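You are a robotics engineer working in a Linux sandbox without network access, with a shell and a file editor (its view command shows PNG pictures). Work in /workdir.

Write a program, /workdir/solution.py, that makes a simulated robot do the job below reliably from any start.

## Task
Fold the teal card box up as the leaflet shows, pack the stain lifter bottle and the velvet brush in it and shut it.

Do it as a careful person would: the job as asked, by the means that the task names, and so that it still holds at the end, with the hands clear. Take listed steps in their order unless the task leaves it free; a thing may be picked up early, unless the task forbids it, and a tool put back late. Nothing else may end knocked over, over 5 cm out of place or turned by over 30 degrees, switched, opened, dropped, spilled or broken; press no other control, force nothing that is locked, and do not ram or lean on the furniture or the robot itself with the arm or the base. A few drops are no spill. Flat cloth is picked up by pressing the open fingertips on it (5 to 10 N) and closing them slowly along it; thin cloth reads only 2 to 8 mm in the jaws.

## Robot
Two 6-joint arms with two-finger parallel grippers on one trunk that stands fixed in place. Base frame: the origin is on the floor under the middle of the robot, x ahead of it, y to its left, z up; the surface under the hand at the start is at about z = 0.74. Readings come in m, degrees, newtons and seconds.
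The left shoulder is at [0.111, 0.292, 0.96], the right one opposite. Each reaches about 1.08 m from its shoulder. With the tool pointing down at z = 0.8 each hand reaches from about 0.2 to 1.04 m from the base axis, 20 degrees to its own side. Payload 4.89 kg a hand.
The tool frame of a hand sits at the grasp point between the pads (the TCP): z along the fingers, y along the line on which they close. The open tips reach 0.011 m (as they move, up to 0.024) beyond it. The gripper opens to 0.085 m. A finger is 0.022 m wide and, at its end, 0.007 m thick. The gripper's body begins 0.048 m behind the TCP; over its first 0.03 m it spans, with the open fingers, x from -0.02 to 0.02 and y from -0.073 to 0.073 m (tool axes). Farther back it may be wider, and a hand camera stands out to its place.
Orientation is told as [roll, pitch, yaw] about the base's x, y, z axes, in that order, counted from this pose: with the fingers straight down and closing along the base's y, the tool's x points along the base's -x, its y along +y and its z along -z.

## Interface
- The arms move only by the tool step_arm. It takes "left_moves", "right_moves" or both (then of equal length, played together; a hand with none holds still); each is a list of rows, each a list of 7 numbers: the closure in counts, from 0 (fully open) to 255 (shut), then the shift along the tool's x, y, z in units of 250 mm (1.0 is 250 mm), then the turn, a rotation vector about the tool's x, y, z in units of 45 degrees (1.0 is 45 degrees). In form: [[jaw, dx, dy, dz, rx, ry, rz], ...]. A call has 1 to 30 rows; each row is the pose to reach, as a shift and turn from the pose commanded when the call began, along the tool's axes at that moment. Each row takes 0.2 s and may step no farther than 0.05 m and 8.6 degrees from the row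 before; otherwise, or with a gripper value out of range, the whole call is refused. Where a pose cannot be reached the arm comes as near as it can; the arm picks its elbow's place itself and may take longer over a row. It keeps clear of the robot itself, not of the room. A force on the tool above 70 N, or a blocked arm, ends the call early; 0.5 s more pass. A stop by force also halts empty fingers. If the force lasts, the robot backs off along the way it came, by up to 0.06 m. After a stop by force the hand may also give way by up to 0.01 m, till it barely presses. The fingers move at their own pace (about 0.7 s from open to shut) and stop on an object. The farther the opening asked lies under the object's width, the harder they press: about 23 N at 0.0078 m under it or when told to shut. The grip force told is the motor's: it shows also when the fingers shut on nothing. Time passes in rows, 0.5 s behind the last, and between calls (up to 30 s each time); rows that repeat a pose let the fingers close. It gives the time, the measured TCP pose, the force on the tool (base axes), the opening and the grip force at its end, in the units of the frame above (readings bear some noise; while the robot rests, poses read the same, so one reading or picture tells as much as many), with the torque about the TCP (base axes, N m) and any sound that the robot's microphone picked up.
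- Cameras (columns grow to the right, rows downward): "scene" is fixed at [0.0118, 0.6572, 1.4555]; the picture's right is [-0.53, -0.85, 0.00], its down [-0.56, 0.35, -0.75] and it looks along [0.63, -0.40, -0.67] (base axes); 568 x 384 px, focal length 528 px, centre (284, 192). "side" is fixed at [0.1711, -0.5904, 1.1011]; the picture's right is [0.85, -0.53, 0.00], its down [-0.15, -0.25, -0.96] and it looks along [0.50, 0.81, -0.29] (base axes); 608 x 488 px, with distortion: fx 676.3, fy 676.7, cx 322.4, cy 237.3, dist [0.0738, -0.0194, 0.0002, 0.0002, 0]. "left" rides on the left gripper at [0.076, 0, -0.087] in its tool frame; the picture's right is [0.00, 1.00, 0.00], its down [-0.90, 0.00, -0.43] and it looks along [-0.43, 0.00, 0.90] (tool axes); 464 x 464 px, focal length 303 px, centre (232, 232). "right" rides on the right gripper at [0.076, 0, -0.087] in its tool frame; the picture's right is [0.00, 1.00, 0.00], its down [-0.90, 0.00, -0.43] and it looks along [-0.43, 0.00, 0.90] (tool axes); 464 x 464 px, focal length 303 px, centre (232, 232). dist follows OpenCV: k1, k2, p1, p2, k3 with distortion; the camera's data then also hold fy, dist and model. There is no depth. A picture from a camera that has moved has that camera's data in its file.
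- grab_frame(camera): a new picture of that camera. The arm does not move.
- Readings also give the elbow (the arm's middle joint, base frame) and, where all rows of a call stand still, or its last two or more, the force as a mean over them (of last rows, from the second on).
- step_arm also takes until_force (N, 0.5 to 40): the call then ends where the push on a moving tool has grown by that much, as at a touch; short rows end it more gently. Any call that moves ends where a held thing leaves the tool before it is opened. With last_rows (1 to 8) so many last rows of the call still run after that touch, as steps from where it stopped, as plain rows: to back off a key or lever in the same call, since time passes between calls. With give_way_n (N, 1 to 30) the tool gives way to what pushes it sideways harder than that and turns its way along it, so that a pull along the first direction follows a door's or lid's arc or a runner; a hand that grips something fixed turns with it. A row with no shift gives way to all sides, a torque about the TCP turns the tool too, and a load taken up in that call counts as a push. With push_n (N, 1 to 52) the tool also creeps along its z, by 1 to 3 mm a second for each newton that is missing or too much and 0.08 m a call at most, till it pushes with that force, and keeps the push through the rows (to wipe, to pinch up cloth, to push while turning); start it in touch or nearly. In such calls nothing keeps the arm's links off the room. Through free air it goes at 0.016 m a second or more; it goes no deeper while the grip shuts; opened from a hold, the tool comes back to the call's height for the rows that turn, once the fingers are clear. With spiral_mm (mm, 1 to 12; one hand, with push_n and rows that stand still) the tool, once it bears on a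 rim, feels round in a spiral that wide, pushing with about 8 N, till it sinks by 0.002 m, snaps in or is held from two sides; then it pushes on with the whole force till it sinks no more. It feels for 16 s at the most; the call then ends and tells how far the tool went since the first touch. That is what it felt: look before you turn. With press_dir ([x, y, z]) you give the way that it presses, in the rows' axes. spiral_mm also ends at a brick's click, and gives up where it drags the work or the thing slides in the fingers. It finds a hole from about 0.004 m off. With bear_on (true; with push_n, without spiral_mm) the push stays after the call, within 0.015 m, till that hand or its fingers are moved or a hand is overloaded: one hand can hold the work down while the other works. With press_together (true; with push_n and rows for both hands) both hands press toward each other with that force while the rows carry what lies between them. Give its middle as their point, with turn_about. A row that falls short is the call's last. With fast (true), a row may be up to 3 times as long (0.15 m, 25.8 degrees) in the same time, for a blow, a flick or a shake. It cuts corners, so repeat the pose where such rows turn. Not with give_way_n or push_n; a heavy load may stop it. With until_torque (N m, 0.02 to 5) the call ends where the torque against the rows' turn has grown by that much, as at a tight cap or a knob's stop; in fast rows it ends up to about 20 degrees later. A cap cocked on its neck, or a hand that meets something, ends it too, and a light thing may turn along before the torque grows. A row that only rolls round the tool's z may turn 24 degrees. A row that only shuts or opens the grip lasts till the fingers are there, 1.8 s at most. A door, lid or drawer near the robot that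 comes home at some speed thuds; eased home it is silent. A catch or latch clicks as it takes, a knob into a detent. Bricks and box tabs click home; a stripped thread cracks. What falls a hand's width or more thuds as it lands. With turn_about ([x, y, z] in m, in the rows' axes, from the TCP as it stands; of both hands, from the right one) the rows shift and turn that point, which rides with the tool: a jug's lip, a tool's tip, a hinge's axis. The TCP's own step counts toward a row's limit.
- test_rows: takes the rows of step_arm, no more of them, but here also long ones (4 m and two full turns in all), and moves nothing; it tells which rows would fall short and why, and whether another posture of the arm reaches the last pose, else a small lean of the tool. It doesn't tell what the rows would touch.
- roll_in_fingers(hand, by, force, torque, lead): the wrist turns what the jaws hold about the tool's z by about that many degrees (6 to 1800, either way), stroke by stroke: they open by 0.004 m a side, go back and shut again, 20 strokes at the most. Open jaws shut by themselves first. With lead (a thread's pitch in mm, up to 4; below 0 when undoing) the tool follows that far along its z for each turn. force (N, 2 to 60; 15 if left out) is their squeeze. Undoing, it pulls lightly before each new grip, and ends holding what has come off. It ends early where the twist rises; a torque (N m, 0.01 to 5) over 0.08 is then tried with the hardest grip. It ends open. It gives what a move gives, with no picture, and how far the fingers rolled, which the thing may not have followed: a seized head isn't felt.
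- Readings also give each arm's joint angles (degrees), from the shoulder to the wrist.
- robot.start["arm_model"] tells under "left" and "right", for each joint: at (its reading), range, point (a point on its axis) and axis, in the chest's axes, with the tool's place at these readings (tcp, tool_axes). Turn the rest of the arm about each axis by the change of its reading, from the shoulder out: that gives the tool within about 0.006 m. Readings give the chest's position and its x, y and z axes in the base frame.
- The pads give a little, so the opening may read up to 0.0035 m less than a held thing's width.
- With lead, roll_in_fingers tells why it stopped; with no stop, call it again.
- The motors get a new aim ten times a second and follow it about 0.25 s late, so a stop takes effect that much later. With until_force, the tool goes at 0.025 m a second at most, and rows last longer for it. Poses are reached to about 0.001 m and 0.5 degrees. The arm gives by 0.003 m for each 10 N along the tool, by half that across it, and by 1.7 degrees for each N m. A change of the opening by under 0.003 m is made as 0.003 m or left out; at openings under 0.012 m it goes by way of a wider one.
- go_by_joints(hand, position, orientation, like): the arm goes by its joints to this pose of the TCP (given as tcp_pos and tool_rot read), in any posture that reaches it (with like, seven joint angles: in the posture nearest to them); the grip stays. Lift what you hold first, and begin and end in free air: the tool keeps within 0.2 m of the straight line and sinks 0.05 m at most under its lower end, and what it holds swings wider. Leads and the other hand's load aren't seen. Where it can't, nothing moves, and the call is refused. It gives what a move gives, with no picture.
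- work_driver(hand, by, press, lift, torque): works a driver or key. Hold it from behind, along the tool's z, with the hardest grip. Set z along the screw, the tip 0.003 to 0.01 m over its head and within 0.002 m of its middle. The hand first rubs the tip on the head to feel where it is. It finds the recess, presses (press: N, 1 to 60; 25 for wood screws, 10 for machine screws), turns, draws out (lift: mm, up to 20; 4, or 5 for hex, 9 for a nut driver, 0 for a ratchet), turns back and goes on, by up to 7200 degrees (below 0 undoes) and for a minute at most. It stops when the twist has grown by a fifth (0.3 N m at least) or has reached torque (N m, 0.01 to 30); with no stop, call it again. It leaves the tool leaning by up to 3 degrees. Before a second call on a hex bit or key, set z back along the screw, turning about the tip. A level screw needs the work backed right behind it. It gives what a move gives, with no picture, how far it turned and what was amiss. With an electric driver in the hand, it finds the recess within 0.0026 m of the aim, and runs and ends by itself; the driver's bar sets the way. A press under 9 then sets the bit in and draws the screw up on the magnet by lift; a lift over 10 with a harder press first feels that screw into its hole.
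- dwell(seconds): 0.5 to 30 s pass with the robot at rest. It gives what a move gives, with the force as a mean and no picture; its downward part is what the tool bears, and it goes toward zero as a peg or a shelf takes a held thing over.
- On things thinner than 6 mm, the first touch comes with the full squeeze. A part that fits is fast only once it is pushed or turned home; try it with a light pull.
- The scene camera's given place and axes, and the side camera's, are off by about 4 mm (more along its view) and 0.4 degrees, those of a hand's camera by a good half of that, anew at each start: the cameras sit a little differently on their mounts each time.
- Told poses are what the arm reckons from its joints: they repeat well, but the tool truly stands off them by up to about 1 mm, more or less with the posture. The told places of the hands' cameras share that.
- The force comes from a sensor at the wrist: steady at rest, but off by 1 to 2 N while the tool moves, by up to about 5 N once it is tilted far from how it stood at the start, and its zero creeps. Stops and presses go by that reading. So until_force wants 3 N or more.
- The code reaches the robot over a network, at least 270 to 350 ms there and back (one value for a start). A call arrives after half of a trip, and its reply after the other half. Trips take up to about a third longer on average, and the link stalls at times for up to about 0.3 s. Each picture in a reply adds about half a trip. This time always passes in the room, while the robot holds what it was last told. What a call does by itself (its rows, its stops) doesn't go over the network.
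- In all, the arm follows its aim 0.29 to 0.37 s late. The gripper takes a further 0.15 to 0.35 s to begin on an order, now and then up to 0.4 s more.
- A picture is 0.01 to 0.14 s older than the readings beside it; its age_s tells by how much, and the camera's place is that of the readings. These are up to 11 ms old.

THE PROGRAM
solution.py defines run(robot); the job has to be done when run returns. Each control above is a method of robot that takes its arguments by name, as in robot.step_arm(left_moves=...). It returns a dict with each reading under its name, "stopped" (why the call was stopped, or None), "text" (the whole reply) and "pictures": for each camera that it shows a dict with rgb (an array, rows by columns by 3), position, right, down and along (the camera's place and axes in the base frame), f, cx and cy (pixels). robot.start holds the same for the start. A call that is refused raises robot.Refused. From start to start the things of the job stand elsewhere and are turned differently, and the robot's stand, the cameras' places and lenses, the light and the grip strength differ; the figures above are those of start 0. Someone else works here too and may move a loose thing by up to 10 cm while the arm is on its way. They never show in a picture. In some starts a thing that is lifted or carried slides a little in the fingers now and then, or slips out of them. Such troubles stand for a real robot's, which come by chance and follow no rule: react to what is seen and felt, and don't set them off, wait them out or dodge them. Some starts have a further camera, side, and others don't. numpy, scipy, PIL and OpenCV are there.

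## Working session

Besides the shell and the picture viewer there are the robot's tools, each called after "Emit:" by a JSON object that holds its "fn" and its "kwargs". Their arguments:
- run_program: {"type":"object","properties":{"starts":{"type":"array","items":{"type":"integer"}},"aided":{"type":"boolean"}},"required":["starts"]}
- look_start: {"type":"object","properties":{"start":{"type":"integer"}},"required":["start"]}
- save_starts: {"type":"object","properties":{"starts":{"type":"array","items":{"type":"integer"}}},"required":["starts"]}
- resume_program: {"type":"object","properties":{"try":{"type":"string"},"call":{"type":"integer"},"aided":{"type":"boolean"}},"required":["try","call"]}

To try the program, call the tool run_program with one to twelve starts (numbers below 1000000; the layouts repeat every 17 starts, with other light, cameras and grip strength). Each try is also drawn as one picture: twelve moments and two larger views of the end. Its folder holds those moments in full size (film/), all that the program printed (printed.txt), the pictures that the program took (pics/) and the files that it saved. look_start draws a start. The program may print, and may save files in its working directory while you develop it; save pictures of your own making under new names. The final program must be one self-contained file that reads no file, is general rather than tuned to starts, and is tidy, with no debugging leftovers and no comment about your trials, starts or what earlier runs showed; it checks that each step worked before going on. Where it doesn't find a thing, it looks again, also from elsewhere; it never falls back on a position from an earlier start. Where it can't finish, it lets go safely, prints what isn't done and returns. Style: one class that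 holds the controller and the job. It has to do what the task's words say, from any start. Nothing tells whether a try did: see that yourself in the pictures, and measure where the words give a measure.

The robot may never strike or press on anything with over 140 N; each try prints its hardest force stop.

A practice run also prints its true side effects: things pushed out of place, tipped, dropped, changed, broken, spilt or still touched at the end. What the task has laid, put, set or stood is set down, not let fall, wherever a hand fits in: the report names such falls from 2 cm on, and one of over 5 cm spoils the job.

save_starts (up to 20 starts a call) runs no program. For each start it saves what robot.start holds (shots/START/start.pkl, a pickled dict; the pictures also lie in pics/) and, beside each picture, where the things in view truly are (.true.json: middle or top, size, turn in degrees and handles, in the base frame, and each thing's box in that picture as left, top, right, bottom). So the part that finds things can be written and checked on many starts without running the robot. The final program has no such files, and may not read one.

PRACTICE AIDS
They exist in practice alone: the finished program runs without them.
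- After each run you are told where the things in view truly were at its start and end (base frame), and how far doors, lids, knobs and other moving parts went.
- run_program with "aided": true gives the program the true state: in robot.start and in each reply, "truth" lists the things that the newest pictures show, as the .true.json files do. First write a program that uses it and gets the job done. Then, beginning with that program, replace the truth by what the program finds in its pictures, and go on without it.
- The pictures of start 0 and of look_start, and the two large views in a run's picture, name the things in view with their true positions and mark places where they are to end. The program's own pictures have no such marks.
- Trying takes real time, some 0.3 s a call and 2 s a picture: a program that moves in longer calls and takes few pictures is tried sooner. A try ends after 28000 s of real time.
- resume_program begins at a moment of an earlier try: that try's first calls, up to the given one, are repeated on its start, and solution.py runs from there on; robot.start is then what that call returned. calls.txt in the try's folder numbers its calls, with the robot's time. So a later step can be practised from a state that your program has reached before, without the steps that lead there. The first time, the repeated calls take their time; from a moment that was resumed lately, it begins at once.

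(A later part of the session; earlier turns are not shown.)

```bash
cd /workdir && sed -n 420,830p solution.py
```

```text
        targets = pixels[found] + ((weight @ inner)[found] / weight.sum(1)[found])[:, None] * normals[found]
        telling = (abs(kind[:, abs(offsets) == 4]) > 0.5).all(1)
        return owners[found], points[found], normals[found], targets, int((found | usable & telling).sum())

    def on_box(self, owners, points, state):
        """Points of the flat blank, each with its panel's number, in the base frame."""
        axes, shifts = map(np.array, zip(*map(self.placed(state).get, PANELS)))
        return np.einsum("nij,nj->ni", axes[owners], points) + shifts[owners]

    def fit(self, views, spread, bands=(14, 9, 5, 3, 3)):
        """Fit the entries of the state named in spread (each with its likely error) to the teal edges.

        Returns for each view how many points of the outline lie on an edge, and how many are in clear view.
        """
        keys, scale = list(spread), vec(*spread.values())
        prior = values = vec(*[self.state.get(key, 0) for key in keys])

        def misses(matches, guess):
            state = {**self.state, **dict(zip(keys, guess))}
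            return np.concatenate(
                [((self.project(view, self.on_box(owners, points, state), state) - targets) * normals).sum(1)
                 for view, (owners, points, normals, targets, _) in zip(views, matches)])

        for band in bands:
            matches = [self.edges(view, band) for view in views]
            miss, step = misses(matches, values), np.zeros(len(keys))
            slope = np.stack([(misses(matches, values + 0.01 * unit) - miss) / 0.01 for unit in np.eye(len(keys))], 1)
            for _ in range(6):
                weight = 0.3 / (1 + ((miss + slope @ step) / (band / 2.5)) ** 2) ** 2
                step = -np.linalg.solve(slope.T @ (weight[:, None] * slope) + np.diag(scale ** -2.0),
                                        slope.T @ (weight * miss) + (values - prior) / scale ** 2)
            values = values + step
            self.state.update(zip(keys, values))
        close = np.split(abs(miss + slope @ step) < 2.5, np.cumsum([len(match[0]) for match in matches]))
        return np.array([(hits.sum(), match[4]) for hits, match in zip(close, matches)])

    def locate(self, *doubtful, hands=HANDS, options=()):
        """Bring the box's place and angles up to date from new pictures, and return those.

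        The doubtful creases may be at any angle; options are sets of angles of which one holds.
        After a mishap, the creases that were last worked on remain in doubt.
        """
        if doubtful or options:
            self.in_doubt = doubtful, options
        elif self.troubled:
            doubtful, options = self.in_doubt
        views, before = [self.photo(hand) for hand in hands], dict(self.state)
        may_rock = before["back wall"] > 5 or "back wall" in doubtful
        ways = [before["rocked"], 1 - before["rocked"]] if may_rock else [before["rocked"]]
        guesses = [{}, *filter(None, options), *({name: 40} for name in doubtful)]
        searches = [(0, 0, {}), (20, 5, {}), *((130, 40, guess) for guess in guesses)]
        for (reach, swing, guess), rocked in product(searches, ways):
            self.state = {**before, **guess, "rocked": rocked}
            if reach:
                self.search(views, reach, swing)
            self.scan(views, options or [{}])
            for name in doubtful:
                self.scan(views, [{name: angle} for angle in (self.state[name], *range(0, 131, 5))])
            spread = {name: 10 if name in doubtful else 4 for name in PANELS if name in doubtful or self.state[name]}
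            hits, seen = self.fit(views, {"x": 6, "y": 6, "yaw": 2, **spread}).sum(0)
            if hits > max(0.7 * seen, 30):
                return views
        self.state = before
        raise RuntimeError("the box doesn't look as expected")

    # ------------------------------------------------------------------ the table and the things on it

    def footprint(self, corners, state=None):
        """An outline in the box frame as x and y in the base frame."""
        origin, basis = self.frame(state)
        return origin[:2] + np.array(corners, float) @ basis[:2, :2].T

    @staticmethod
    def cells(*outlines, grow=0):
        """The cells of ROOM that lie within grow of any of the outlines."""
        inside = np.zeros(ROOM.shape[:2], np.uint8)
        for outline in outlines:
            cv2.fillPoly(inside, [np.round((outline - ROOM[0, 0]) / CELL)[:, ::-1].astype(np.int32)], 1)
        return CELL * distance_transform_edt(inside == 0) <= grow

    def from_above(self, view, height):
        """A view on a level plane over ROOM: its colours, their yellowness against the table's, a weight."""
        points = np.dstack([ROOM, np.full(ROOM.shape[:2], self.state["z"] + height)])
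        pixels, sight = self.project(view, points), points - view["place"]
        seen = self.sample(cv2.erode(view["clear"], np.ones((7, 7)), borderValue=0), pixels) > 0.99
        colours = self.sample(view["rgb"], pixels) + 5
        yellow = 1 - colours[..., 2] / colours[..., 1] - self.tint.get(view["hand"], 0)
        return colours, yellow, seen * (300 * abs(sight[..., 2]) / (sight ** 2).sum(-1)) ** 3

    def map_table(self, views):
        """Learn the table's tint in each camera, its front and right edges, and the cells that are free."""
        blank = self.cells(*[self.footprint(panel[3]) for panel in PANELS.values()], grow=6)
        rim = ~blank & self.cells(self.footprint(both_sides((139, -180), (139, 314))), grow=60)
        self.tint, above = {}, []
        for view in views:
            colours, yellow, weight = self.from_above(view, 0)
            red, green, _ = cv2.split(colours)
            warm = (green < 1.05 * red) & (green > 0.62 * red) & (red > 80)
            above.append((view["hand"], yellow, warm, weight * np.where(green > 240, 0.02, 1)))
        for hand in HANDS:
            self.tint[hand] = np.median(np.concatenate(
                [yellow[rim & warm & (weight > 0.05)] for seer, yellow, warm, weight in above if seer == hand]))
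        votes = sum(weight * np.where(warm & (yellow > self.tint[hand] - 0.13), 2, -1)
                    for hand, yellow, warm, weight in above)
        bare = binary_opening((cv2.GaussianBlur(votes, (0, 0), 1.5) > 0) | blank, iterations=3)
        parts = label(bare)[0]
        self.bare = parts == np.bincount(parts[blank & bare]).argmax()
        wood = self.bare & ~blank
        self.edge = vec(np.median(ROOM[wood.argmax(0), 0, 0][wood.any(0)]),
                        np.median(ROOM[0, wood.argmax(1), 1][wood.any(1)]))
        self.bare &= (ROOM > self.edge).all(-1)

    def spot(self, name, views, allowed, strict):
        """The best match for an item's outline among the allowed cells: its middle, its heading and a score.

        strict (0 to 1) is the share of the score that goes by the faintest of the four sides.
        """
        length, width, height, tints, _ = ITEMS[name]
        slopes, tint, alike, total = 0, 0, 0, 1e-3
        for view in views:
            colours, yellow, weight = self.from_above(view, height)
            yellow = np.where(colours[..., 1] > 1.3 * colours[..., 0], 0.15, yellow)
            level = -yellow / 0.03 if name == "bottle" else np.log(colours.sum(-1)) / 0.025
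            slopes = slopes + weight * np.array(np.gradient(cv2.GaussianBlur(level, (0, 0), 1.2)))
            alike = alike + weight * (yellow > tints[0]) * (yellow < tints[1])
            tint, total = tint + weight * yellow, total + weight
        slopes, tint, alike = np.float32(slopes / total), tint / total, cv2.blur(np.float32(alike / total), (11, 11))

        def mean_along(image, middle, way, span, count):
            points = middle + np.linspace(-span, span, count)[:, None] / 2 * way
            return np.mean([np.roll(image, shift, (0, 1)) for shift in np.int32(np.round(-points / CELL))], 0)

        def match(heading):
            along, across = vec(cos(heading), sin(heading)), vec(-sin(heading), cos(heading))
            sides = []
            for normal, depth, way, span in ((along, length, across, width - 22), (across, width, along, length - 26)):
                rise = np.tanh(np.tensordot(np.float32(normal), slopes, 1))
                sides += [-side * mean_along(rise, side * normal * depth / 2, way, span, span // 7 + 1)
                          for side in (-1, 1)]
            body = np.minimum(mean_along(alike, 0, along, length - 40, 4) / 0.9, 1)
            return ((1 - strict) * np.mean(sides, 0) + strict * np.min(sides, 0)) * body * allowed

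        rough = max(range(0, 180, 6), key=lambda angle: match(angle).max())
        angles = rough + np.arange(-9, 9.1, 1.5)
        scores = np.array([match(angle) for angle in angles])
        near = np.linalg.norm(ROOM - ROOM[np.unravel_index(scores.argmax(), scores.shape)[1:]], axis=-1) < 12
        weights = np.maximum(scores[:, near] - 0.8 * scores.max(), 1e-9)
        middle, heading = np.average(ROOM[near], 0, weights.sum(0)), np.average(angles, weights=weights.sum(1))
        if name == "bottle":
            along = vec(cos(heading), sin(heading))
            ahead, behind = (np.average(tint, weights=1e-9 + (np.linalg.norm(ROOM - middle - end * along, axis=-1) < 9))
                             for end in (58, -58))
            middle = middle + 10 * along * (1 if ahead > behind else -1)
        return middle, heading, scores.max()

    def streak(self, name, views, allowed):
        """Middle and heading of a tumbled item: the bottle shows as a pale streak, the brush as a dark one."""
        votes = 0
        for view in views:
            colours, yellow, weight = self.from_above(view, 25)
            red, green, _ = cv2.split(colours)
            alike = (abs(yellow) > 0.2) & (red > 110) if name == "bottle" else red < 90
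            votes = votes + weight * np.where(alike & (green < 1.15 * red), 3, -1)
        parts, count = label((cv2.GaussianBlur(votes, (0, 0), 1.5) > 0) & allowed)
        for number in sorted(range(1, count + 1), key=lambda number: -(parts == number).sum()):
            middle, (length, width), heading = cv2.minAreaRect(np.float32(ROOM[parts == number]))
            if 60 < max(length, width) < 140 and min(length, width) < 60:
                return vec(*middle), heading + 90 * (width > length)
        return None

    def find(self, name, views, near=None, leeway=0):
        """Note where an item lies, if the views show it; a fainter match will do near where it is expected."""
        table = distance_transform_edt(distance_transform_edt(~self.bare) < 25) > 22
        searches = [(table, 0.5, ITEMS[name][4] - leeway)]
        if near is not None:
            searches.append((np.linalg.norm(ROOM - near, axis=-1) < 24, 0, 0.66))
        self.items.pop(name, None)
        for allowed, strict, least in searches:
            middle, heading, score = self.spot(name, views, allowed, strict)
            if score > least:
                self.items[name] = middle, heading
                return True
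        return False

    def look_over(self, shift=(0, 0)):
        """Pictures from high over the table, with the fingers open and shut so that they hide different parts."""
        for hand in HANDS:
            self.withdraw(hand, 250)
        views = []
        for opening in (OPEN, 0):
            self.opening = dict.fromkeys(HANDS, opening)
            self.play({hand: [(vec(550 + shift[0], y + shift[1], TABLE + 320), tool())]
                       for hand, y in zip(HANDS, (580, 20))}, wait=0.6, free=True)
            views += [self.photo(hand) for hand in HANDS]
        return views

    def look_for(self, name):
        """Search the table for an item, gathering pictures from more and more places."""
        views = []
        for shift, leeway in (((0, 0), 0), ((60, -110), 0.03), ((30, 110), 0.08), ((-70, 0), 0.15)):
            views += self.look_over(shift)
            if self.find(name, views, leeway=leeway):
                return
        place = name in self.routes and self.streak(name, views, self.cells(self.routes[name], grow=150) & self.bare)
        if not place:
            raise RuntimeError(f"the {name} isn't to be seen")
        self.items[name] = place

    # ------------------------------------------------------------------ getting ready

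    def survey(self):
        """Find the blank, calibrate both cameras on it, feel the table's height and map what lies about."""
        for shift in ((0, 0), (0, -150), (0, 150)):
            views = self.look_over(shift)
            plane = np.dstack([ROOM, np.full(ROOM.shape[:2], TABLE)])
            parts = label(sum(self.sample(view["label"], self.project(view, plane)) for view in views) > 0.5)[0]
            largest = parts == np.argmax(np.r_[0, np.bincount(parts.ravel())[1:]])
            if parts.any() and largest.sum() * CELL ** 2 > 50000:
                break
        else:
            raise RuntimeError("the blank isn't to be seen")
        middle = ROOM[largest].mean(0)
        self.state = {**FLAT, "x": middle[0], "y": middle[1]}
        self.search(views, 110, 180)
        self.mirror = 1 if cos(self.state["yaw"]) > 0 else -1
        self.aft, self.fore = HANDS[::self.mirror]
        for yaw in (-90, 90):
            self.play({hand: [(vec(min(middle[0], 620), middle[1] + side * 175, TABLE + 200), tool(yaw))]
                       for hand, side in zip(HANDS, (1, -1))}, free=True)
            views += [self.photo(hand) for hand in HANDS]
        spread = {"x": 10, "y": 10, "yaw": 5}
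        for hand in HANDS:
            spread.update({(hand, kind, i): size for kind, size in (("mount", 3), ("tilt", 0.25)) for i in range(3)})
            spread.update({(hand, "arm", i): 1 for i in range(2)})
        rough = dict(self.state)
        if any(hits < 0.75 * seen - 10 for hits, seen in self.fit(views, {**spread, "z": 15})):
            raise RuntimeError("the pictures of the blank don't agree")
        heights = {hand: self.feel_table(hand) for hand in HANDS}
        self.state = {**rough, "z": np.mean(list(heights.values()))}
        self.state.update({(hand, "arm", 2): self.state["z"] - height for hand, height in heights.items()})
        self.fit(views, spread)
        self.map_table(views)
        origin = self.frame()[0]
        self.look_with_both()
        if np.linalg.norm(self.frame()[0] - origin) > 10:
            raise RuntimeError("the blank has moved")
        for name in ITEMS:
            if not self.find(name, views):
                self.look_for(name)

    def own_end(self, hand):
        """Where along the blank a hand presses on it: on the last flat panel at its own end."""
        return 290 if hand == self.aft else -157 if self.state["inner wall"] < 8 else -10

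    def feel_table(self, hand):
        """The table's height as this arm tells it."""
        y = self.own_end(hand)
        self.hover(hand, (0, y, 18), tool())
        if not self.go(hand, [(0, y, -12)], tool(), pace=2.5, until_force=4):
            raise RuntimeError("the table isn't where it was seen")
        self.go(hand, [self.where(hand) - 2.5 * Z], tool(), wait=0.4)
        height = self.state["z"] + self.where(hand)[2] - 2.3
        self.go(hand, [(0, y, 150)], tool(), free=True)
        return height

    @staticmethod
    def outline(middle, heading, length=118, width=44):
        """Corners of a rectangle on the table."""
        corners = np.array(both_sides((length / 2, -width / 2), (length / 2, width / 2)))
        return middle + corners @ turn(Z, heading)[:2, :2].T

    @staticmethod
    def clearance(taken):
        """A function that gives the distance of base points from the cells taken, below 0 among them."""
        field = CELL * (distance_transform_edt(~taken) - distance_transform_edt(taken))
        return lambda points: map_coordinates(field, np.moveaxis((points - ROOM[0, 0]) / CELL, -1, 0),
                                              order=1, mode="nearest")

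    def standing(self):
        """The cells of things that must stay where they are."""
        loose = self.cells(*[self.outline(*place) for place in self.items.values()], grow=14)
        return binary_opening(~self.bare & ~loose & (ROOM > self.edge + 12).all(-1), iterations=6)

    def plan(self):
        """The nearest place for the blank that leaves both arms reach and room; it stays if that is nearly as good."""
        now = vec(self.state["x"], self.state["y"], (self.state["yaw"] + 90) % 180 - 90)
        options = np.vstack([now, np.mgrid[540:721:6, -240:241:10, -15:16:3].reshape(3, -1).T + (0, now[1], 0)])
        along = self.mirror * np.stack([-sin(options[:, 2]), cos(options[:, 2])], 1)
        out = np.stack([cos(options[:, 2]), sin(options[:, 2])], 1)

        def spots(points):
            points = np.array(points, float)
            return options[:, None, :2] + points[:, :1] * out[:, None] + points[:, 1:2] * along[:, None]

        def excess(hand, x, y, z, lean=0):
            tips = np.c_[spots([(x, y)])[:, 0], np.full(len(options), self.state["z"] + z)]
            fingers = np.c_[-sin(lean) * along, np.full(len(options), -cos(lean))]
            return np.maximum(self.stretch(hand, tips, fingers) - SPAN, 0)

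        rim = np.concatenate([np.linspace(a, b, 4) for a, b in zip(ZONE, np.roll(ZONE, 1, 0))])
        room = self.clearance(self.standing())(spots(rim)).min(1)
        footing = (spots(FOOTHOLDS) - self.edge).min((1, 2))
        cost = 0.03 * np.linalg.norm(options[:, :2] - now[:2], axis=1) + 0.1 * abs(options[:, 2] - now[2])
        cost[1:] += 2.5
        cost += 0.2 * abs(options[:, 2]) + 3 * np.maximum(abs(options[:, 2]) - 15, 0)
        cost += sum(0.3 * np.maximum(22 - margin, 0) + 4 * np.maximum(6 - margin, 0) for margin in (room, footing))
        cost += 3 * (excess(self.fore, 157, -10, 85) + excess(self.fore, 0, 165, 85, -25)
                     + excess(self.aft, 0, -85, 15, 35) + excess(self.aft, 0, 2, 200, 30)
                     + excess(self.aft, -87, 160, 130, 10)
                     + np.minimum(excess(self.fore, 145, 200, 85), excess(self.aft, 136, 118, 85)))
        for place in self.items.values():
            margin = self.clearance(self.cells(self.outline(*place)))(spots(rim)).min(1)
            offset = place[0] - options[:, :2]
            within = (abs((offset * out).sum(1)) < 140) & (abs((offset * along).sum(1) - 65) < 250)
            cost += np.where(within | (margin < 8), 22, 0.2 * np.maximum(20 - margin, 0))
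        x, y, yaw = options[cost.argmin()]
        return {**self.state, "x": x, "y": y, "yaw": self.state["yaw"] + yaw - now[2]}

    def between(self, goal, share):
        """The state with the box moved that share of the way to the goal."""
        moved = {key: self.state[key] + share * (goal[key] - self.state[key]) for key in ("x", "y", "yaw")}
        return {**self.state, **moved}

    def make_room(self):
        """Put aside what lies in the way and drag the blank to its working place with a finger of each hand."""
        def move(heights, state=None, **options):
            self.play({hand: self.poses(hand, [(0, self.own_end(hand), z) for z in heights], tool(), state=state)
                       for hand in HANDS}, **options)

        self.look_with_both()
        for _ in range(10):
            goal = self.plan()
            blank = [self.footprint(panel[3], self.between(goal, share))
                     for panel in PANELS.values() for share in np.linspace(0, 1, 6)]
            self.clear(self.cells(self.footprint(ZONE, goal), *blank))
            distance = np.linalg.norm(self.footprint(ZONE, goal) - self.footprint(ZONE), axis=1).max()
            if distance < 3:
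                self.workplace = self.frame()[0]
                return
            move([85, 14], free=True)
            move([-2], pace=5)
            aim = self.between(goal, min(1.25 * distance + 3, 150) / distance)
            for share in np.linspace(0, 1, 4)[1:]:
                move([-2], self.between(aim, share), pace=9)
            move([170], aim, free=True)
            self.state = self.between(aim, 0.65)
            self.locate()
        raise RuntimeError("the blank doesn't come to its place")

    def clear(self, needed):
        """Put aside the items that lie on the cells needed."""
        for name, place in list(self.items.items()):
            if (needed & self.cells(self.outline(*place), grow=2)).any():
                self.put_aside(name, needed)
                self.look_with_both()

    def put_aside(self, name, needed):
        """Lay an item on the nearest free part of the table."""
        middle, heading = self.items[name]
        hand = self.carrier(middle)
        others = self.cells(*[self.outline(*place) for other, place in self.items.items() if other != name])
        room, apart = self.clearance(self.standing() | others), self.clearance(needed)
        options = ROOM[::5, ::5].reshape(-1, 2)
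        tips = np.c_[options, np.full(len(options), self.state["z"] + 130)]
        base = 0.03 * np.linalg.norm(options - middle, axis=1) + np.maximum(self.stretch(hand, tips, -Z) - SPAN + 20, 0)
        best = (np.inf,)
        for way in range(0, 180, 15):
            ends = self.outline((0, 0), way)
            body = options[:, None] + np.concatenate([ends, (ends + np.roll(ends, 1, 0)) / 2])
            fingers = options[:, None] + self.outline((0, 0), way, 30, 110)
            cost = base + 0.02 * abs((way - heading + 90) % 180 - 90)
            for margin, wanted in ((room(body).min(1), 25), (room(fingers).min(1), 20), (apart(body).min(1), 20),
                                   ((body - self.edge).min((1, 2)) + 10, 25)):
                cost = cost + 0.3 * np.maximum(wanted - margin, 0) + 3 * np.maximum(6 - margin, 0)
            best = min(best, (cost.min(), cost.argmin(), way))
        self.carry(name, hand, options[best[1]], best[2], 0, [200 if self.state["rocked"] else 70])
        self.items[name] = options[best[1]], best[2]

    # ------------------------------------------------------------------ carrying the items

    def carrier(self, *places):
        """The hand that reaches these places best without going far onto the other's side."""
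        tips = np.c_[places, np.full(len(places), self.state["z"] + 100)]
        across = {"left": 120 - tips[:, 1].min(), "right": tips[:, 1].max() - 400}
        return min(HANDS, key=lambda hand: 3 * max(self.stretch(hand, tips, -Z).max() - SPAN + 30, 0) + across[hand])

    def stand_by(self, hand):
        """Take a hand out of the other's way."""
        self.withdraw(hand, 205)
        self.play({hand: [(vec(470, 680 if hand == "left" else -250, TABLE + 300), tool())]}, free=True)

    def grips(self, hand, middle, heading, target, way, height):
        """Tool axes for taking an item and for laying it down; a lean along the item adds reach."""
        best = (np.inf,)
        for lean in (0, -15, 15, -30, 30):
            for flip_taken, flip_laid in np.ndindex(2, 2):
                taken = tool(heading + 180 * flip_taken) @ turn(Y, lean)
                laid = tool(way + 180 * flip_laid) @ turn(Y, lean)
                cost = 0.5 * abs(lean) + 20 * max(-taken[0, 2], 0)
                for place, axes, z in ((middle, taken, max(height, 130)), (target, laid, height)):
                    yaw = abs(self.split(axes)[3])
                    cost += 0.05 * yaw + 3 * max(yaw - 108, 0)
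                    cost += 3 * max(self.stretch(hand, vec(*place, self.state["z"] + z), axes[:, 2]) - SPAN, 0)
                if cost < best[0]:
                    best = cost, taken, laid, tip(gap=40) + 11 * abs(np.tan(np.radians(lean))) * Z
        return best[1:]

    def carry(self, name, hand, target, way, floor, heights):
        """Take an item and lay it at target, heading way, on a floor of that height.

        heights are those of the fingertips at evenly spaced points of the way.
```

```bash
cd /workdir && sed -n 830,1220p solution.py
```

```text
        heights are those of the fingertips at evenly spaced points of the way.
        """
        width, table = ITEMS[name][1], self.state["z"]
        spare = 28
        for _ in range(8):
            lost = name not in self.items
            if lost:
                self.look_for(name)
            self.stand_by(HANDS[hand == "left"])
            middle, heading = self.items[name]
            taken, laid, point = self.grips(hand, middle, heading, target, way, max(heights))

            def over(place, z, axes=taken):
                return self.pose(hand, vec(*place, table + z), axes, point)

            self.opening[hand] = width + spare
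            self.withdraw(hand, max(*heights, 130))
            self.play({hand: [over(middle, max(*heights, 130)), over(middle, 130)]}, free=True)
            if not self.find(name, [self.photo(hand)], middle):
                if not lost:
                    continue
                self.items[name] = middle, heading
            swing = (self.items[name][1] - heading + 90) % 180 - 90
            if np.linalg.norm(self.items[name][0] - middle) > 15 or abs(swing) > 10:
                continue
            middle, taken = self.items[name][0], turn(Z, swing) @ taken
            self.play({hand: [over(middle, 58, taken)]}, pace=25, free=True)
            if self.play({hand: [over(middle, 4, taken)]}, until_force=6) and spare > 12:
                spare = 12
                continue
            self.grip(hand, 0)
            if 10 < self.gap(hand) < width + 5:
                break
            spare = 28
            self.grip(hand, width + spare)
        else:
            raise RuntimeError(f"the {name} can't be taken")
        self.held = hand
        self.slipped.add(name)
        self.routes[name] = np.array([middle, target])
        del self.items[name]
        shares = np.linspace(0, 1, max(len(heights), 2))
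        blend = self.rows((vec(0, 0, 0), taken), [(vec(len(shares) * 20, 0, 0), laid)], 1)
        track = [over(middle + share * (target - middle), z, blend[int(share * (len(blend) - 1))][1])
                 for share, z in zip(shares, np.resize(heights, len(shares)))]
        self.play({hand: [(self.aim[hand][0] + 16 * Z, taken)]}, pace=8)
        self.play({hand: track}, pace=25, free=True)
        if self.gap(hand) > 5:
            self.play({hand: [over(target, floor + 3, laid)]}, until_force=6)
        if self.where(hand, point)[2] > floor + 16:
            raise RuntimeError(f"the {name} slipped out of the fingers or doesn't go down")
        self.grip(hand, width + 9)
        self.held = None
        self.slipped.discard(name)
        self.play({hand: [over(target, floor + 35, laid), over(target, 130, laid)]}, pace=20, free=True)

    # ------------------------------------------------------------------ folding

    def park(self, hand, y=None):
        """Take a hand high over the box's middle line, by default to where its camera is over its own end."""
        (origin, basis), placed = self.frame(), self.placed(self.state)
        ys = [(placed[name][0] @ (*corner, 0) + placed[name][1] - origin) @ basis[:, 1]
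              for name, panel in PANELS.items() for corner in panel[3]]
        usual, yaw = (min(ys) + 85, 90) if hand == self.fore else (max(max(ys) - 45, min(ys) + 310), -90)
        place = vec(0, usual if y is None else y, 205)
        excess = max(self.stretch(hand, origin + basis @ place, -Z) - SPAN, 0)
        self.hover(hand, place - 1.5 * excess * X, tool(yaw))

    def look(self, hand, *doubtful, y=None, **options):
        """Look with one hand while the other holds the box."""
        origin = self.frame()[0]
        self.park(hand, y)
        self.locate(*doubtful, hands=[hand], **options)
        if np.linalg.norm(self.frame()[0] - origin) > 25:
            raise RuntimeError("the box has moved")

    def look_at(self, hand, name, y):
        """Look at a panel at y; the fore hand has to go along the box for those at the back."""
        self.look(hand, name, y=y - 70 if hand == self.fore and y > 100 else None)

    def look_with_both(self, *doubtful, **options):
        """Let the box go and look at it with both hands."""
        for hand in HANDS:
            self.withdraw(hand, 85)
        for hand in sorted(HANDS, key=lambda hand: abs(self.where(hand)[1] - 100)):
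            self.park(hand)
        return self.locate(*doubtful, **options)

    def hold(self, hand, y, press):
        """Pin the card to the table at y on its middle line; press is how far the arm is sprung."""
        axes, point = (tool(0, 35), tip(0, 7)) if hand == self.aft else (tool(0, -25), tip(0, -7))
        if np.linalg.norm(self.where(hand, point) - (0, y, 2)) < 15:
            return
        if self.troubled:
            for name in ITEMS:
                self.look_for(name)
            self.look_with_both()
            self.clear(self.cells(self.footprint(ZONE)))
            self.troubled = False
        self.look_with_both()
        if np.linalg.norm(self.frame()[0] - self.workplace) > 45 and self.state["back wall"] < 20:
            self.make_room()
        radius = y - 79.1
        slope = self.state["back wall"] * (1 - self.state["rocked"] if radius > 0 else 0)
        self.hover(hand, (0, 79.1 + radius * cos(slope), 14 + radius * sin(slope)), axes, point)
        self.go(hand, [(0, y, -press)], axes, point, pace=6)
        self.state["rocked"] = int(radius > 0)

    def fold(self, hand, name, hinge, length, axes, top, wait, least):
        """Fold a panel up from the table and over to top, so that it springs back to least or more.

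        A flat panel is first broken out of the plane by pressing on its edge and rising.
        """
        way = PANELS[name][2]
        corner = tip(-11 * np.sign(axes[:, 0] @ way))
        drop = 0.27 * length
        arm, radius = length - 10.5, length - drop + 2

        def at(out, up):
            return hinge + out * way + up * Z

        def arc(angle):
            if angle < 90:
                return at((length - 1) * cos(angle) + 1.5 * sin(angle), max(2, 1.5 + length * sin(angle) - drop))
            return at(radius * cos(angle) + 1.5 * sin(angle), 1.5 + radius * sin(angle) - 1.5 * cos(angle))

        broken = False
        for attempt in range(9):
            self.look_at(hand, name, hinge[1])
            if self.state[name] > least:
                return
            self.hover(hand, at(length + 7, 8), axes, corner)
            if broken or self.state[name] > 50 or attempt % 4 == 3:
                self.go(hand, [at(length + 4, 2)] + [arc(a) for a in np.linspace(20, top, 14)], axes, corner, wait=wait)
                back = [arc(a) for a in np.linspace(top, 50, 6)[1:]]
                self.go(hand, back + [at(length * cos(50) + 5, 65)], axes, corner)
                broken, self.state[name] = False, 0.6 * top - 7
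                self.state.update({ear: -12.0 for ear, panel in PANELS.items() if panel[0] == name})
            else:
                rising = [at(arm * cos(a), arm * sin(a) - 0.5) for a in np.linspace(0, 50, 8)]
                self.go(hand, [at(length + 7, -0.5)] + rising, axes, corner, pace=5.5)
                broken = np.linalg.norm(self.force(hand)) > 5
                self.go(hand, [at(length + 7, arm * sin(50))], axes, corner, pace=15)
                self.state[name] = 15.0 if broken else 2.0
        raise RuntimeError(f"the {name} doesn't stay up")

    def fold_sides(self):
        self.hold(self.aft, 50, 20)
        for which, sign in SIDES.items():
            self.fold(self.fore, which + " side", vec(sign * 91.4, -10, 0), 48, tool(), 156, 3.5, 72)

    def fold_ears(self, hand, end, way):
        """Sweep both ears at one end round their creases, well past square."""
        for which, sign in SIDES.items():
            name = f"{which} {end} ear"

            def swept(angle, z=14):
                return (sign * (94 - 42 * sin(angle) + 13 * cos(angle)),
                        way * (75.7 + 42 * cos(angle) + 13 * sin(angle)), z)

            for _ in range(3):
                self.look_at(hand, name, way * 150)
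                if self.state[name] > 60:
                    break
                self.hover(hand, (sign * 136, way * 118, 14), tool())
                self.go(hand, [swept(angle) for angle in np.linspace(0, 157, 14)], tool(), wait=3)
                self.go(hand, [swept(angle) for angle in np.linspace(157, 60, 6)[1:]] + [swept(60, 85)], tool())
                self.state[name] = 90.0
            else:
                raise RuntimeError(f"the {name} doesn't stay in")

    def fold_front_ears(self):
        """Turn the ears in, then nudge both sides back to square."""
        self.hold(self.aft, 50, 20)
        self.fold_ears(self.fore, "front", -1)
        for sign in SIDES.values():
            corner = tip(sign * 11)
            self.hover(self.fore, (sign * 110, -50, 32), tool(), corner)
            self.go(self.fore, [(sign * 91, -50, 32), (sign * 110, -50, 32)], tool(), corner, pace=10)

    def raise_front_wall(self):
        """Curl the flat end off the table, then swing it up against the ears."""
        hand, axes, corner = self.fore, tool(90), tip(-11)
        self.hold(self.aft, 50, 20)

        def at(out, up):
            return 0, -79.1 - out, up

        def arc(angle):
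            return at(90 * cos(angle), max(2, 90 * sin(angle) - 10.5))

        for _ in range(5):
            self.look(hand, "front wall", "inner wall")
            if self.state["front wall"] > 30:
                return
            self.hover(hand, at(108, 8), axes, corner)
            if self.state["front wall"] + self.state["wall top"] + self.state["inner wall"] < 10:
                self.go(hand, [at(108, -0.5), at(93, -0.5), at(91, 12), at(87, 24), at(81, 33), at(75, 38)],
                        axes, corner, pace=5.5, wait=1.5)
                self.go(hand, [at(87, 28), at(108, 22)], axes, corner, pace=10)
                self.state.update({"wall top": 4.0, "inner wall": 20.0})
            else:
                self.go(hand, [at(106, 2)] + [arc(a) for a in np.linspace(8, 100, 16)], axes, corner, wait=2.5)
                self.go(hand, [arc(a) for a in np.linspace(100, 50, 5)[1:]] + [at(80, 85)], axes, corner)
                self.state["front wall"] = 45.0
        raise RuntimeError("the front wall doesn't stay up")

    def roll_inner_wall(self):
        """One hand holds the front wall up, the other rolls the inner wall down; then the tabs are pressed home."""
        fore, aft, pusher, roller = self.fore, self.aft, tool(90, -25), tool(-90, 35)

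        def move(hand, *points, **options):
            self.go(hand, [(0, y, z) for y, z in points], pusher if hand == fore else roller, tip(-11), **options)

        for _ in range(4):
            self.hold(aft, 50, 20)
            self.look(fore, options=ROLL)
            if self.state["wall top"] < 30:
                raising = (-149, 52), (-128, 52), (-117, 56), (-105, 61), (-89, 66), (-74, 67), (-70, 62)
            else:
                raising = (-149, 36), (-112, 34), (-95, 40), (-82, 44), (-79, 52), (-73, 56)
            # Stand the front wall up and crease its top.
            move(fore, (-160, 130), (-160, 85), raising[0], free=True)
            move(fore, *raising[1:-1], pace=8)
            move(fore, raising[-1], (-68, 56), (-68, 49), pace=2)
            # Roll the inner wall down into the tray.
            self.go(aft, [(0, 50, 30)], tool(0, 35), tip(0, 7), pace=10)
            move(aft, (30, 105), (-48, 105), free=True)
            move(aft, (-46, 80), (-43, 65), (-41, 52), (-42, 40), (-48, 28), (-55, 19), (-58, 15), (-58, 4),
                 pace=3, wait=1)
            # Squeeze the two walls together, then press on their top so that the tabs go into their slots.
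            move(fore, (-72, 62), (-92, 58), (-88, 28), (-80, 28), pace=8)
            move(aft, (-58, 17.5), (-90, 17.5), pace=3, wait=1)
            move(aft, (-78, 17.5), (-78, 4), pace=3)
            move(fore, (-80, 48), (-80, 58), (-76, 58), (-70, 53), pace=3)
            self.go(fore, [(0, -75, 43), (0, -73, 35)], tool(90), pace=1.5, wait=1)
            self.go(fore, [(0, -77, 45)], tool(90))
            move(aft, (-75, 24), (-50, 26), (0, 90), pace=7)
            self.go(fore, [(0, -77, 90)], tool(90), pace=10)
            self.state.update(ROLL[2], **{which + " side": 89.0 for which in SIDES})
            self.look_with_both(options=ROLL)
            if self.state["inner wall"] > 60 and self.heard.count("click") >= 2:
                return
        raise RuntimeError("the tabs haven't clicked home")

    def helper_and_worker(self):
        """For the ears and wings at the back: the arm that reaches their far side more easily does the folding."""
        origin, basis = self.frame()
        return sorted(HANDS, key=lambda hand: -self.stretch(hand, origin + basis @ (140, 160, 0), -Z))

    def fold_back_ears(self):
        helper, worker = self.helper_and_worker()
        self.hold(helper, 0 if helper == self.fore else 252, 14)
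        self.fold_ears(worker, "back", 1)

    def raise_back_wall(self):
        """Pin the back wall and rock the tray up against it, so that no other crease can give instead."""
        hand, axes, corner = self.fore, tool(90), tip(-11)

        def arc(angles):
            return [(0, 79.1 - (154 - a / 6) * cos(a), (154 - a / 6) * sin(a) - 0.5) for a in angles]

        for _ in range(4):
            self.hold(self.aft, 100, 20)
            self.look(hand, "back wall")
            if self.state["back wall"] > 30:
                return
            self.hover(hand, (0, -92, 8), axes, corner)
            self.go(hand, [(0, -88, -0.5)] + arc((0, 5, 10)), axes, corner, pace=4)
            self.go(hand, arc(np.linspace(15, 92, 16)), axes, corner, pace=20, wait=3.5)
            self.go(hand, arc(np.linspace(85, 35, 6)) + [(0, -80, 100), (0, -90, 160)], axes, corner, pace=20)
            self.state["back wall"] = 41.0
        raise RuntimeError("the back wall doesn't stay up")

    def fold_lid(self):
        helper, worker = self.helper_and_worker()
        self.hold(helper, 165 if helper == self.fore else 252, 14)
        for which, sign in SIDES.items():
            hinge = vec(sign * 87, 215 if helper == self.fore else 202, 0)
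            self.fold(worker, which + " wing", hinge, 39, tool(), 165, 3.5, 82)
        self.hold(self.fore, 165, 14)
        self.fold(self.aft, "flap", vec(0, 275.1, 0), 38.4, tool(-90), 126, 1.5, 58)

    def set_upright(self):
        """Take the lid by a wing and swing it up, so that the tray comes down gently on its floor."""
        hand, crease, grasp = self.aft, vec(0, 79.1, 1.5), vec(-86, 225, 16)
        for _ in range(3):
            self.look_with_both("back wall")
            if not self.state["rocked"]:
                return
            angles = np.linspace(0, self.state["back wall"], 10)
            places = [crease + turn(X, a) @ (grasp + min(a / 5, 2) * Y - crease) for a in angles]
            leans = [tool(90, 45 - a) for a in angles]
            self.hover(hand, grasp, leans[0], opening=30)
            self.grip(hand, 0)
            self.go(hand, places, leans, pace=10)
            self.grip(hand, 30)
            self.go(hand, [places[-1] + 85 * Z], leans[-1], pace=20)
            self.state["rocked"] = 0
        raise RuntimeError("the tray doesn't come down")

    @staticmethod
    def on_lid(wall, lid, along, flap=None, out=0):
        """A point on the lid's outer face or, with a flap angle, that far out on the flap's."""
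        def way(angle):
            return vec(0, cos(angle), sin(angle))
        slope = wall + lid + (flap or 0)
        return vec(0, 79.1, 1.5) + 47.9 * way(wall) + along * way(wall + lid) + out * way(slope) + 1.5 * way(slope - 90)

    # ------------------------------------------------------------------ packing and shutting

    def pack(self, name):
        """Lay an item lengthwise in its own half of the box and see that it is there.

        One that has slipped may lean on the box or have rocked it, so it is laid flat on the table first.
        """
        slot, nearest = (32, -2) if name == "bottle" else (-35, -95)
        for _ in range(5):
            views = self.look_with_both()
            (origin, basis), target = self.frame(), self.footprint([(slot, 2)])[0]
            if name not in self.items and not self.find(name, views, target):
                self.look_for(name)
            middle, heading = self.items[name]
            corners = (self.outline(middle, heading, 105, 36) - origin[:2]) @ basis[:2, :2]
            if name in self.slipped or self.state["rocked"]:
                self.slipped.discard(name)
                self.clear(self.cells(self.footprint(both_sides((135, -110), (135, 300)))))
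                self.set_upright()
            elif (corners > (nearest, -79)).all() and (corners < (95, 83)).all():
                del self.items[name]
                return
            else:
                behind = (np.linspace(middle, target, 15) - origin[:2]) @ basis[:2, 1]
                heights = np.interp(behind, (30, 160, 330, 410), (75, 200, 200, 75))
                self.carry(name, self.carrier(middle, target), target, self.state["yaw"] + 90, CARD, heights)
        raise RuntimeError(f"the {name} doesn't come to lie in the box")

    def shut(self):
        """Push the lid over, tuck its flap in behind the front wall with the other hand and press it home."""
        fore, aft, pusher, tucker = self.fore, self.aft, tool(90, 55), tool(90, -20)

        def push(wall, lid, along=85):
            normal = vec(0, sin(wall + lid), -cos(wall + lid))
            return self.on_lid(wall, lid, along) + normal * (11 * abs(pusher[:, 0] @ normal))

        def tuck(lid, flap, out=26):
            return self.on_lid(90.5, lid, 148.1, flap, out)

        self.look_with_both("back wall", options=[{}, *LID])
        creased = self.state["lid"] > 25
        if self.state["back wall"] + self.state["lid"] < 140:  # The fore hand keeps the tray from sliding away.
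            self.hover(fore, (0, -80, 60), tucker)
            self.go(fore, [(0, -80, 39)], tucker, pace=5)
        if not creased:
            self.look(aft)
        # Stand the back wall up and bring the lid over.
        self.go(aft, [(0, 330, 170)], pusher, free=True)
        self.go(aft, [(0, 300, 110), (0, 260, 50)], pusher, free=True)
        if creased:  # The back wall has to go first, or the wings would jam on the ears.
            path = [push(a, 0, -12) for a in np.linspace(35, 89, 7)]
            path += [push(89, a, along) for a, along in ((0, 0), (25, 3), (48, 8), (52, 30), (55, 60), (55, 85))]
        else:
            path = [push(a, 0, 85 + 0.8 * max(0, 70 - a)) for a in np.linspace(33, 91, 9)]
            path += [push(91, a) for a in np.linspace(0, 55, 9)[1:]]
        self.go(aft, path, pusher)
        self.state.update(LID[0])
        # Bend the flap in and lead it down behind the front wall.
        self.withdraw(fore, 56)
        self.go(fore, [(0, -125, max(self.where(fore)[2], 75)), (0, -125, 75)], tucker, free=True)
        self.go(aft, [push(90.5, 61), push(90.5, 67)], pusher)
        self.go(fore, [(0, -115, 120)] + [tuck(67, a) for a in (15, 35, 50, 65, 80, 95, 105, 114)], tucker, tip(-11))
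        closing = ((71, 26), (74, 26), (76, 26), (78, 23), (79.5, 19))
        self.play({aft: self.poses(aft, [push(90.5, a) for a, _ in closing], pusher),
                   fore: self.poses(fore, [tuck(a, 112, out) for a, out in closing], tucker, tip(-11))})
        # Press the lid home; it stops short if the flap has caught on the wall.
        self.go(fore, [(0, -95, 70), (0, -130, 100)], tucker)
        self.go(aft, [push(90.5, a) for a in (84, 90, 95.5)], pusher, pace=2.5, wait=2.5, until_force=30)
        caught = self.where(aft)[2] > 60.5
        self.go(aft, [push(90.5, a) for a in (70, 50)], pusher, pace=8)
        self.look_with_both("lid", "flap", options=LID)
        if caught or self.state["back wall"] + self.state["lid"] < 170:
            raise RuntimeError("the lid hasn't stayed shut")


def run(robot):
    BoxPacker(robot).run()
```

Emit:
{"fn": "run_program", "kwargs": {"starts": [297861,743433,78174,195153,146535,434619,542996,363409,663358,93868], "aided": false}}

```text
start 297861: the program ran to its end; ended at 767 s after 313 calls; force stops 0; side effects: none; picture: runs/077_start297861/film.png
truly, at the start (base frame, m): teal card box middle [0.632, 0.276, 0.741], turned -175.0 degrees; stain lifter bottle middle [0.557, 0.537, 0.75], turned 8.0 degrees; teal card box inside top [0.632, 0.274, 0.743], turned -175.0 degrees; velvet brush middle [0.729, -0.105, 0.751], turned 94.0 degrees; teal card box right lid wing middle [0.546, 0.063, 0.741], turned to 0.0 degrees (shut 90.0, open 0.0); teal card box lid flap middle [0.66, -0.018, 0.741], turned to 0.0 degrees (shut 90.0, open 0.0); teal card box right front ear middle [0.507, 0.369, 0.741], turned to -0.0 degrees (shut 90.0, open 0.0); teal card box lid middle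 [0.651, 0.075, 0.741], turned to 0.0 degrees (shut 90.0, open 0.0); teal card box inner wall middle [0.617, 0.433, 0.741], turned to 0.0 degrees (shut 90.0, open 0.0); teal card box wall top middle [0.62, 0.406, 0.741], turned to -0.0 degrees (shut 90.0, open 0.0); teal card box right back ear middle [0.527, 0.163, 0.741], turned to 0.0 degrees (shut 90.0, open 0.0); teal card box front wall middle [0.622, 0.379, 0.741], turned to -0.0 degrees (shut 90.0, open 0.0); scrap tray middle [0.535, 0.715, 0.755], turned -90.0 degrees; teal card box back wall middle [0.642, 0.173, 0.741], turned to -0.0 degrees (shut 90.0, open 0.0); teal card box left lid wing middle [0.756, 0.082, 0.741], turned to 0.0 degrees (shut 90.0, open 0.0); teal card box right side middle [0.517, 0.265, 0.741], turned to 0.0 degrees (shut 90.0, open 0.0)
truly, at the end (base frame, m): teal card box middle [0.628, 0.279, 0.741], turned -178.0 degrees; stain lifter bottle middle [0.661, 0.278, 0.753], turned -88.0 degrees; teal card box inside top [0.628, 0.277, 0.743], turned -178.0 degrees; velvet brush middle [0.594, 0.273, 0.754], turned -88.0 degrees; teal card box lid middle [0.629, 0.272, 0.786], turned to 95.0 degrees (shut 90.0, open 0.0); teal card box wall top middle [0.626, 0.355, 0.79], turned to 90.5 degrees (shut 90.0, open 0.0); teal card box inner wall middle [0.626, 0.351, 0.766], turned to 88.7 degrees (shut 90.0, open 0.0); teal card box back wall middle [0.631, 0.198, 0.766], turned to 87.6 degrees (shut 90.0, open 0.0); teal card box lid flap middle [0.626, 0.346, 0.763], turned to 84.7 degrees (shut 90.0, open 0.0); teal card box left lid wing middle [0.715, 0.277, 0.768], turned to 91.7 degrees (shut 90.0, open 0.0); teal card box front wall middle [0.626, 0.358, 0.766], turned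 to 89.4 degrees (shut 90.0, open 0.0); teal card box right lid wing middle [0.542, 0.271, 0.768], turned to 89.8 degrees (shut 90.0, open 0.0); teal card box left side middle [0.72, 0.282, 0.766], turned to 89.7 degrees (shut 90.0, open 0.0); teal card box right side middle [0.537, 0.275, 0.766], turned to 89.7 degrees (shut 90.0, open 0.0); teal card box left back ear middle [0.696, 0.205, 0.766], turned to 89.8 degrees (shut 90.0, open 0.0); teal card box right back ear middle [0.566, 0.201, 0.766], turned to 89.9 degrees (shut 90.0, open 0.0)
truly, parts that move: teal card box right lid wing turns from 90 (shut) to 0 (open) degrees: 0 at the start, 0 to 162.3 on the way, 89.8 at the end; teal card box lid flap turns from 90 (shut) to 0 (open) degrees: 0 at the start, 0 to 119.9 on the way, 84.7 at the end; teal card box right front ear turns from 90 (shut) to 0 (open) degrees: -0 at the start, -44.8 to 159.2 on the way, 89.6 at the end; teal card box lid turns from 90 (shut) to 0 (open) degrees: 0 at the start, -0.6 to 95 on the way, 95 at the end; teal card box inner wall turns from 90 (shut) to 0 (open) degrees: 0 at the start, 0 to 103 on the way, 88.7 at the end; teal card box wall top turns from 90 (shut) to 0 (open) degrees: -0 at the start, -0.1 to 96.7 on the way, 90.5 at the end; teal card box right back ear turns from 90 (shut) to 0 (open) degrees: 0 at the start, -44.7 to 161.1 on the way, 89.9 at the end; teal card box front wall turns from 90 (shut) to 0 (open) degrees: -0 at the start, -0.1 to 90.6 on the way, 89.4 at the end
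The box is folded, packed and shut.

start 743433: the program ran to its end; ended at 881 s after 353 calls; force stops 0; side effects: none; picture: runs/077_start743433/film.png
truly, at the start (base frame, m): teal card box middle [0.657, 0.354, 0.741], turned -166.0 degrees; stain lifter bottle middle [0.705, 0.69, 0.75], turned -150.0 degrees; teal card box inside top [0.658, 0.352, 0.743], turned -166.0 degrees; velvet brush middle [0.555, 0.006, 0.751], turned 106.0 degrees; teal card box right front ear middle [0.52, 0.428, 0.741], turned to -0.0 degrees (shut 90.0, open 0.0); teal card box right lid wing middle [0.604, 0.13, 0.741], turned to 0.0 degrees (shut 90.0, open 0.0); teal card box inner wall middle [0.62, 0.507, 0.741], turned to 0.0 degrees (shut 90.0, open 0.0); teal card box lid flap middle [0.728, 0.068, 0.741], turned to 0.0 degrees (shut 90.0, open 0.0); teal card box wall top middle [0.626, 0.481, 0.741], turned to -0.0 degrees (shut 90.0, open 0.0); teal card box right back ear middle [0.57, 0.227, 0.741], turned to 0.0 degrees (shut 90.0, open 0.0); teal card box lid middle [0.706, 0.159, 0.741], turned to 0.0 degrees (shut 90.0, open 0.0); teal card box front wall middle [0.633, 0.454, 0.741], turned to -0.0 degrees (shut 90.0, open 0.0); teal card box right side middle [0.545, 0.326, 0.741], turned to 0.0 degrees (shut 90.0, open 0.0); teal card box back wall middle [0.682, 0.254, 0.741], turned to -0.0 degrees (shut 90.0, open 0.0); teal card box left lid wing middle [0.809, 0.181, 0.741], turned to 0.0 degrees (shut 90.0, open 0.0); teal card box left front ear middle [0.744, 0.484, 0.741], turned to -0.0 degrees (shut 90.0, open 0.0)
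truly, at the end (base frame, m): teal card box middle [0.697, 0.286, 0.741], turned -165.0 degrees; stain lifter bottle middle [0.728, 0.294, 0.753], turned 105.0 degrees; teal card box inside top [0.698, 0.284, 0.743], turned -165.0 degrees; velvet brush middle [0.664, 0.273, 0.754], turned -75.0 degrees; teal card box lid middle [0.699, 0.279, 0.786], turned to 94.5 degrees (shut 90.0, open 0.0); teal card box wall top middle [0.678, 0.359, 0.79], turned to 90.0 degrees (shut 90.0, open 0.0); teal card box inner wall middle [0.679, 0.355, 0.766], turned to 89.1 degrees (shut 90.0, open 0.0); teal card box back wall middle [0.717, 0.208, 0.766], turned to 88.0 degrees (shut 90.0, open 0.0); teal card box lid flap middle [0.68, 0.351, 0.763], turned to 85.2 degrees (shut 90.0, open 0.0); teal card box right lid wing middle [0.614, 0.259, 0.768], turned to 89.5 degrees (shut 90.0, open 0.0); teal card box front wall middle [0.677, 0.362, 0.766], turned to 89.4 degrees (shut 90.0, open 0.0); teal card box left lid wing middle [0.782, 0.303, 0.768], turned to 92.5 degrees (shut 90.0, open 0.0); teal card box right side middle [0.608, 0.263, 0.766], turned to 89.6 degrees (shut 90.0, open 0.0); teal card box left side middle [0.786, 0.309, 0.766], turned to 89.6 degrees (shut 90.0, open 0.0); teal card box right back ear middle [0.654, 0.196, 0.766], turned to 89.4 degrees (shut 90.0, open 0.0); teal card box left back ear middle [0.779, 0.228, 0.766], turned to 89.4 degrees (shut 90.0, open 0.0)
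truly, parts that move: teal card box right front ear turns from 90 (shut) to 0 (open) degrees: -0 at the start, -37.4 to 158.8 on the way, 89.6 at the end; teal card box right lid wing turns from 90 (shut) to 0 (open) degrees: 0 at the start, 0 to 162.7 on the way, 89.5 at the end; teal card box inner wall turns from 90 (shut) to 0 (open) degrees: 0 at the start, -0.6 to 102 on the way, 89.1 at the end; teal card box lid flap turns from 90 (shut) to 0 (open) degrees: 0 at the start, -0.1 to 120.7 on the way, 85.2 at the end; teal card box wall top turns from 90 (shut) to 0 (open) degrees: -0 at the start, -0.7 to 96.6 on the way, 90 at the end; teal card box right back ear turns from 90 (shut) to 0 (open) degrees: 0 at the start, -37.3 to 159.8 on the way, 89.4 at the end; teal card box lid turns from 90 (shut) to 0 (open) degrees: 0 at the start, -0.9 to 94.5 on the way, 94.5 at the end; teal card box front wall turns from 90 (shut) to 0 (open) degrees: -0 at the start, -0.1 to 90.7 on the way, 89.4 at the end
The box is folded, packed and shut.

start 78174: the program ran to its end; ended at 788 s after 338 calls; force stops 0; side effects: none; picture: runs/077_start78174/film.png
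truly, at the start (base frame, m): teal card box middle [0.681, 0.308, 0.741], turned 166.0 degrees; stain lifter bottle middle [0.742, 0.64, 0.75], turned -33.0 degrees; teal card box inside top [0.681, 0.306, 0.743], turned 166.0 degrees; velvet brush middle [0.7, -0.052, 0.751], turned 4.0 degrees; teal card box lid flap middle [0.612, 0.021, 0.741], turned to 0.0 degrees (shut 90.0, open 0.0); teal card box right lid wing middle [0.531, 0.134, 0.741], turned to 0.0 degrees (shut 90.0, open 0.0); teal card box lid middle [0.634, 0.112, 0.741], turned to 0.0 degrees (shut 90.0, open 0.0); teal card box right front ear middle [0.594, 0.437, 0.741], turned to -0.0 degrees (shut 90.0, open 0.0); teal card box right side middle [0.569, 0.335, 0.741], turned to 0.0 degrees (shut 90.0, open 0.0); teal card box left lid wing middle [0.736, 0.084, 0.741], turned to 0.0 degrees (shut 90.0, open 0.0); teal card box back wall middle [0.657, 0.207, 0.741], turned to -0.0 degrees (shut 90.0, open 0.0); teal card box right back ear middle [0.545, 0.235, 0.741], turned to 0.0 degrees (shut 90.0, open 0.0); teal card box front wall middle [0.706, 0.408, 0.741], turned to -0.0 degrees (shut 90.0, open 0.0); teal card box wall top middle [0.712, 0.435, 0.741], turned to -0.0 degrees (shut 90.0, open 0.0); teal card box inner wall middle [0.718, 0.461, 0.741], turned to 0.0 degrees (shut 90.0, open 0.0); teal card box left back ear middle [0.769, 0.181, 0.741], turned to 0.0 degrees (shut 90.0, open 0.0)
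truly, at the end (base frame, m): teal card box middle [0.656, 0.319, 0.741], turned 177.0 degrees; stain lifter bottle middle [0.689, 0.312, 0.753], turned 87.0 degrees; teal card box inside top [0.656, 0.317, 0.743], turned 177.0 degrees; velvet brush middle [0.622, 0.317, 0.754], turned 87.0 degrees; teal card box lid middle [0.655, 0.312, 0.786], turned to 94.8 degrees (shut 90.0, open 0.0); teal card box wall top middle [0.659, 0.395, 0.79], turned to 90.5 degrees (shut 90.0, open 0.0); teal card box inner wall middle [0.659, 0.391, 0.766], turned to 88.6 degrees (shut 90.0, open 0.0); teal card box back wall middle [0.652, 0.239, 0.766], turned to 87.8 degrees (shut 90.0, open 0.0); teal card box lid flap middle [0.659, 0.387, 0.763], turned to 84.9 degrees (shut 90.0, open 0.0); teal card box left lid wing middle [0.741, 0.31, 0.768], turned to 93.1 degrees (shut 90.0, open 0.0); teal card box right lid wing middle [0.568, 0.318, 0.768], turned to 89.3 degrees (shut 90.0, open 0.0); teal card box front wall middle [0.66, 0.398, 0.766], turned to 89.4 degrees (shut 90.0, open 0.0); teal card box left side middle [0.747, 0.315, 0.766], turned to 89.6 degrees (shut 90.0, open 0.0); teal card box right side middle [0.564, 0.323, 0.766], turned to 89.6 degrees (shut 90.0, open 0.0); teal card box left back ear middle [0.717, 0.24, 0.766], turned to 89.9 degrees (shut 90.0, open 0.0); teal card box right back ear middle [0.588, 0.246, 0.766], turned to 89.4 degrees (shut 90.0, open 0.0)
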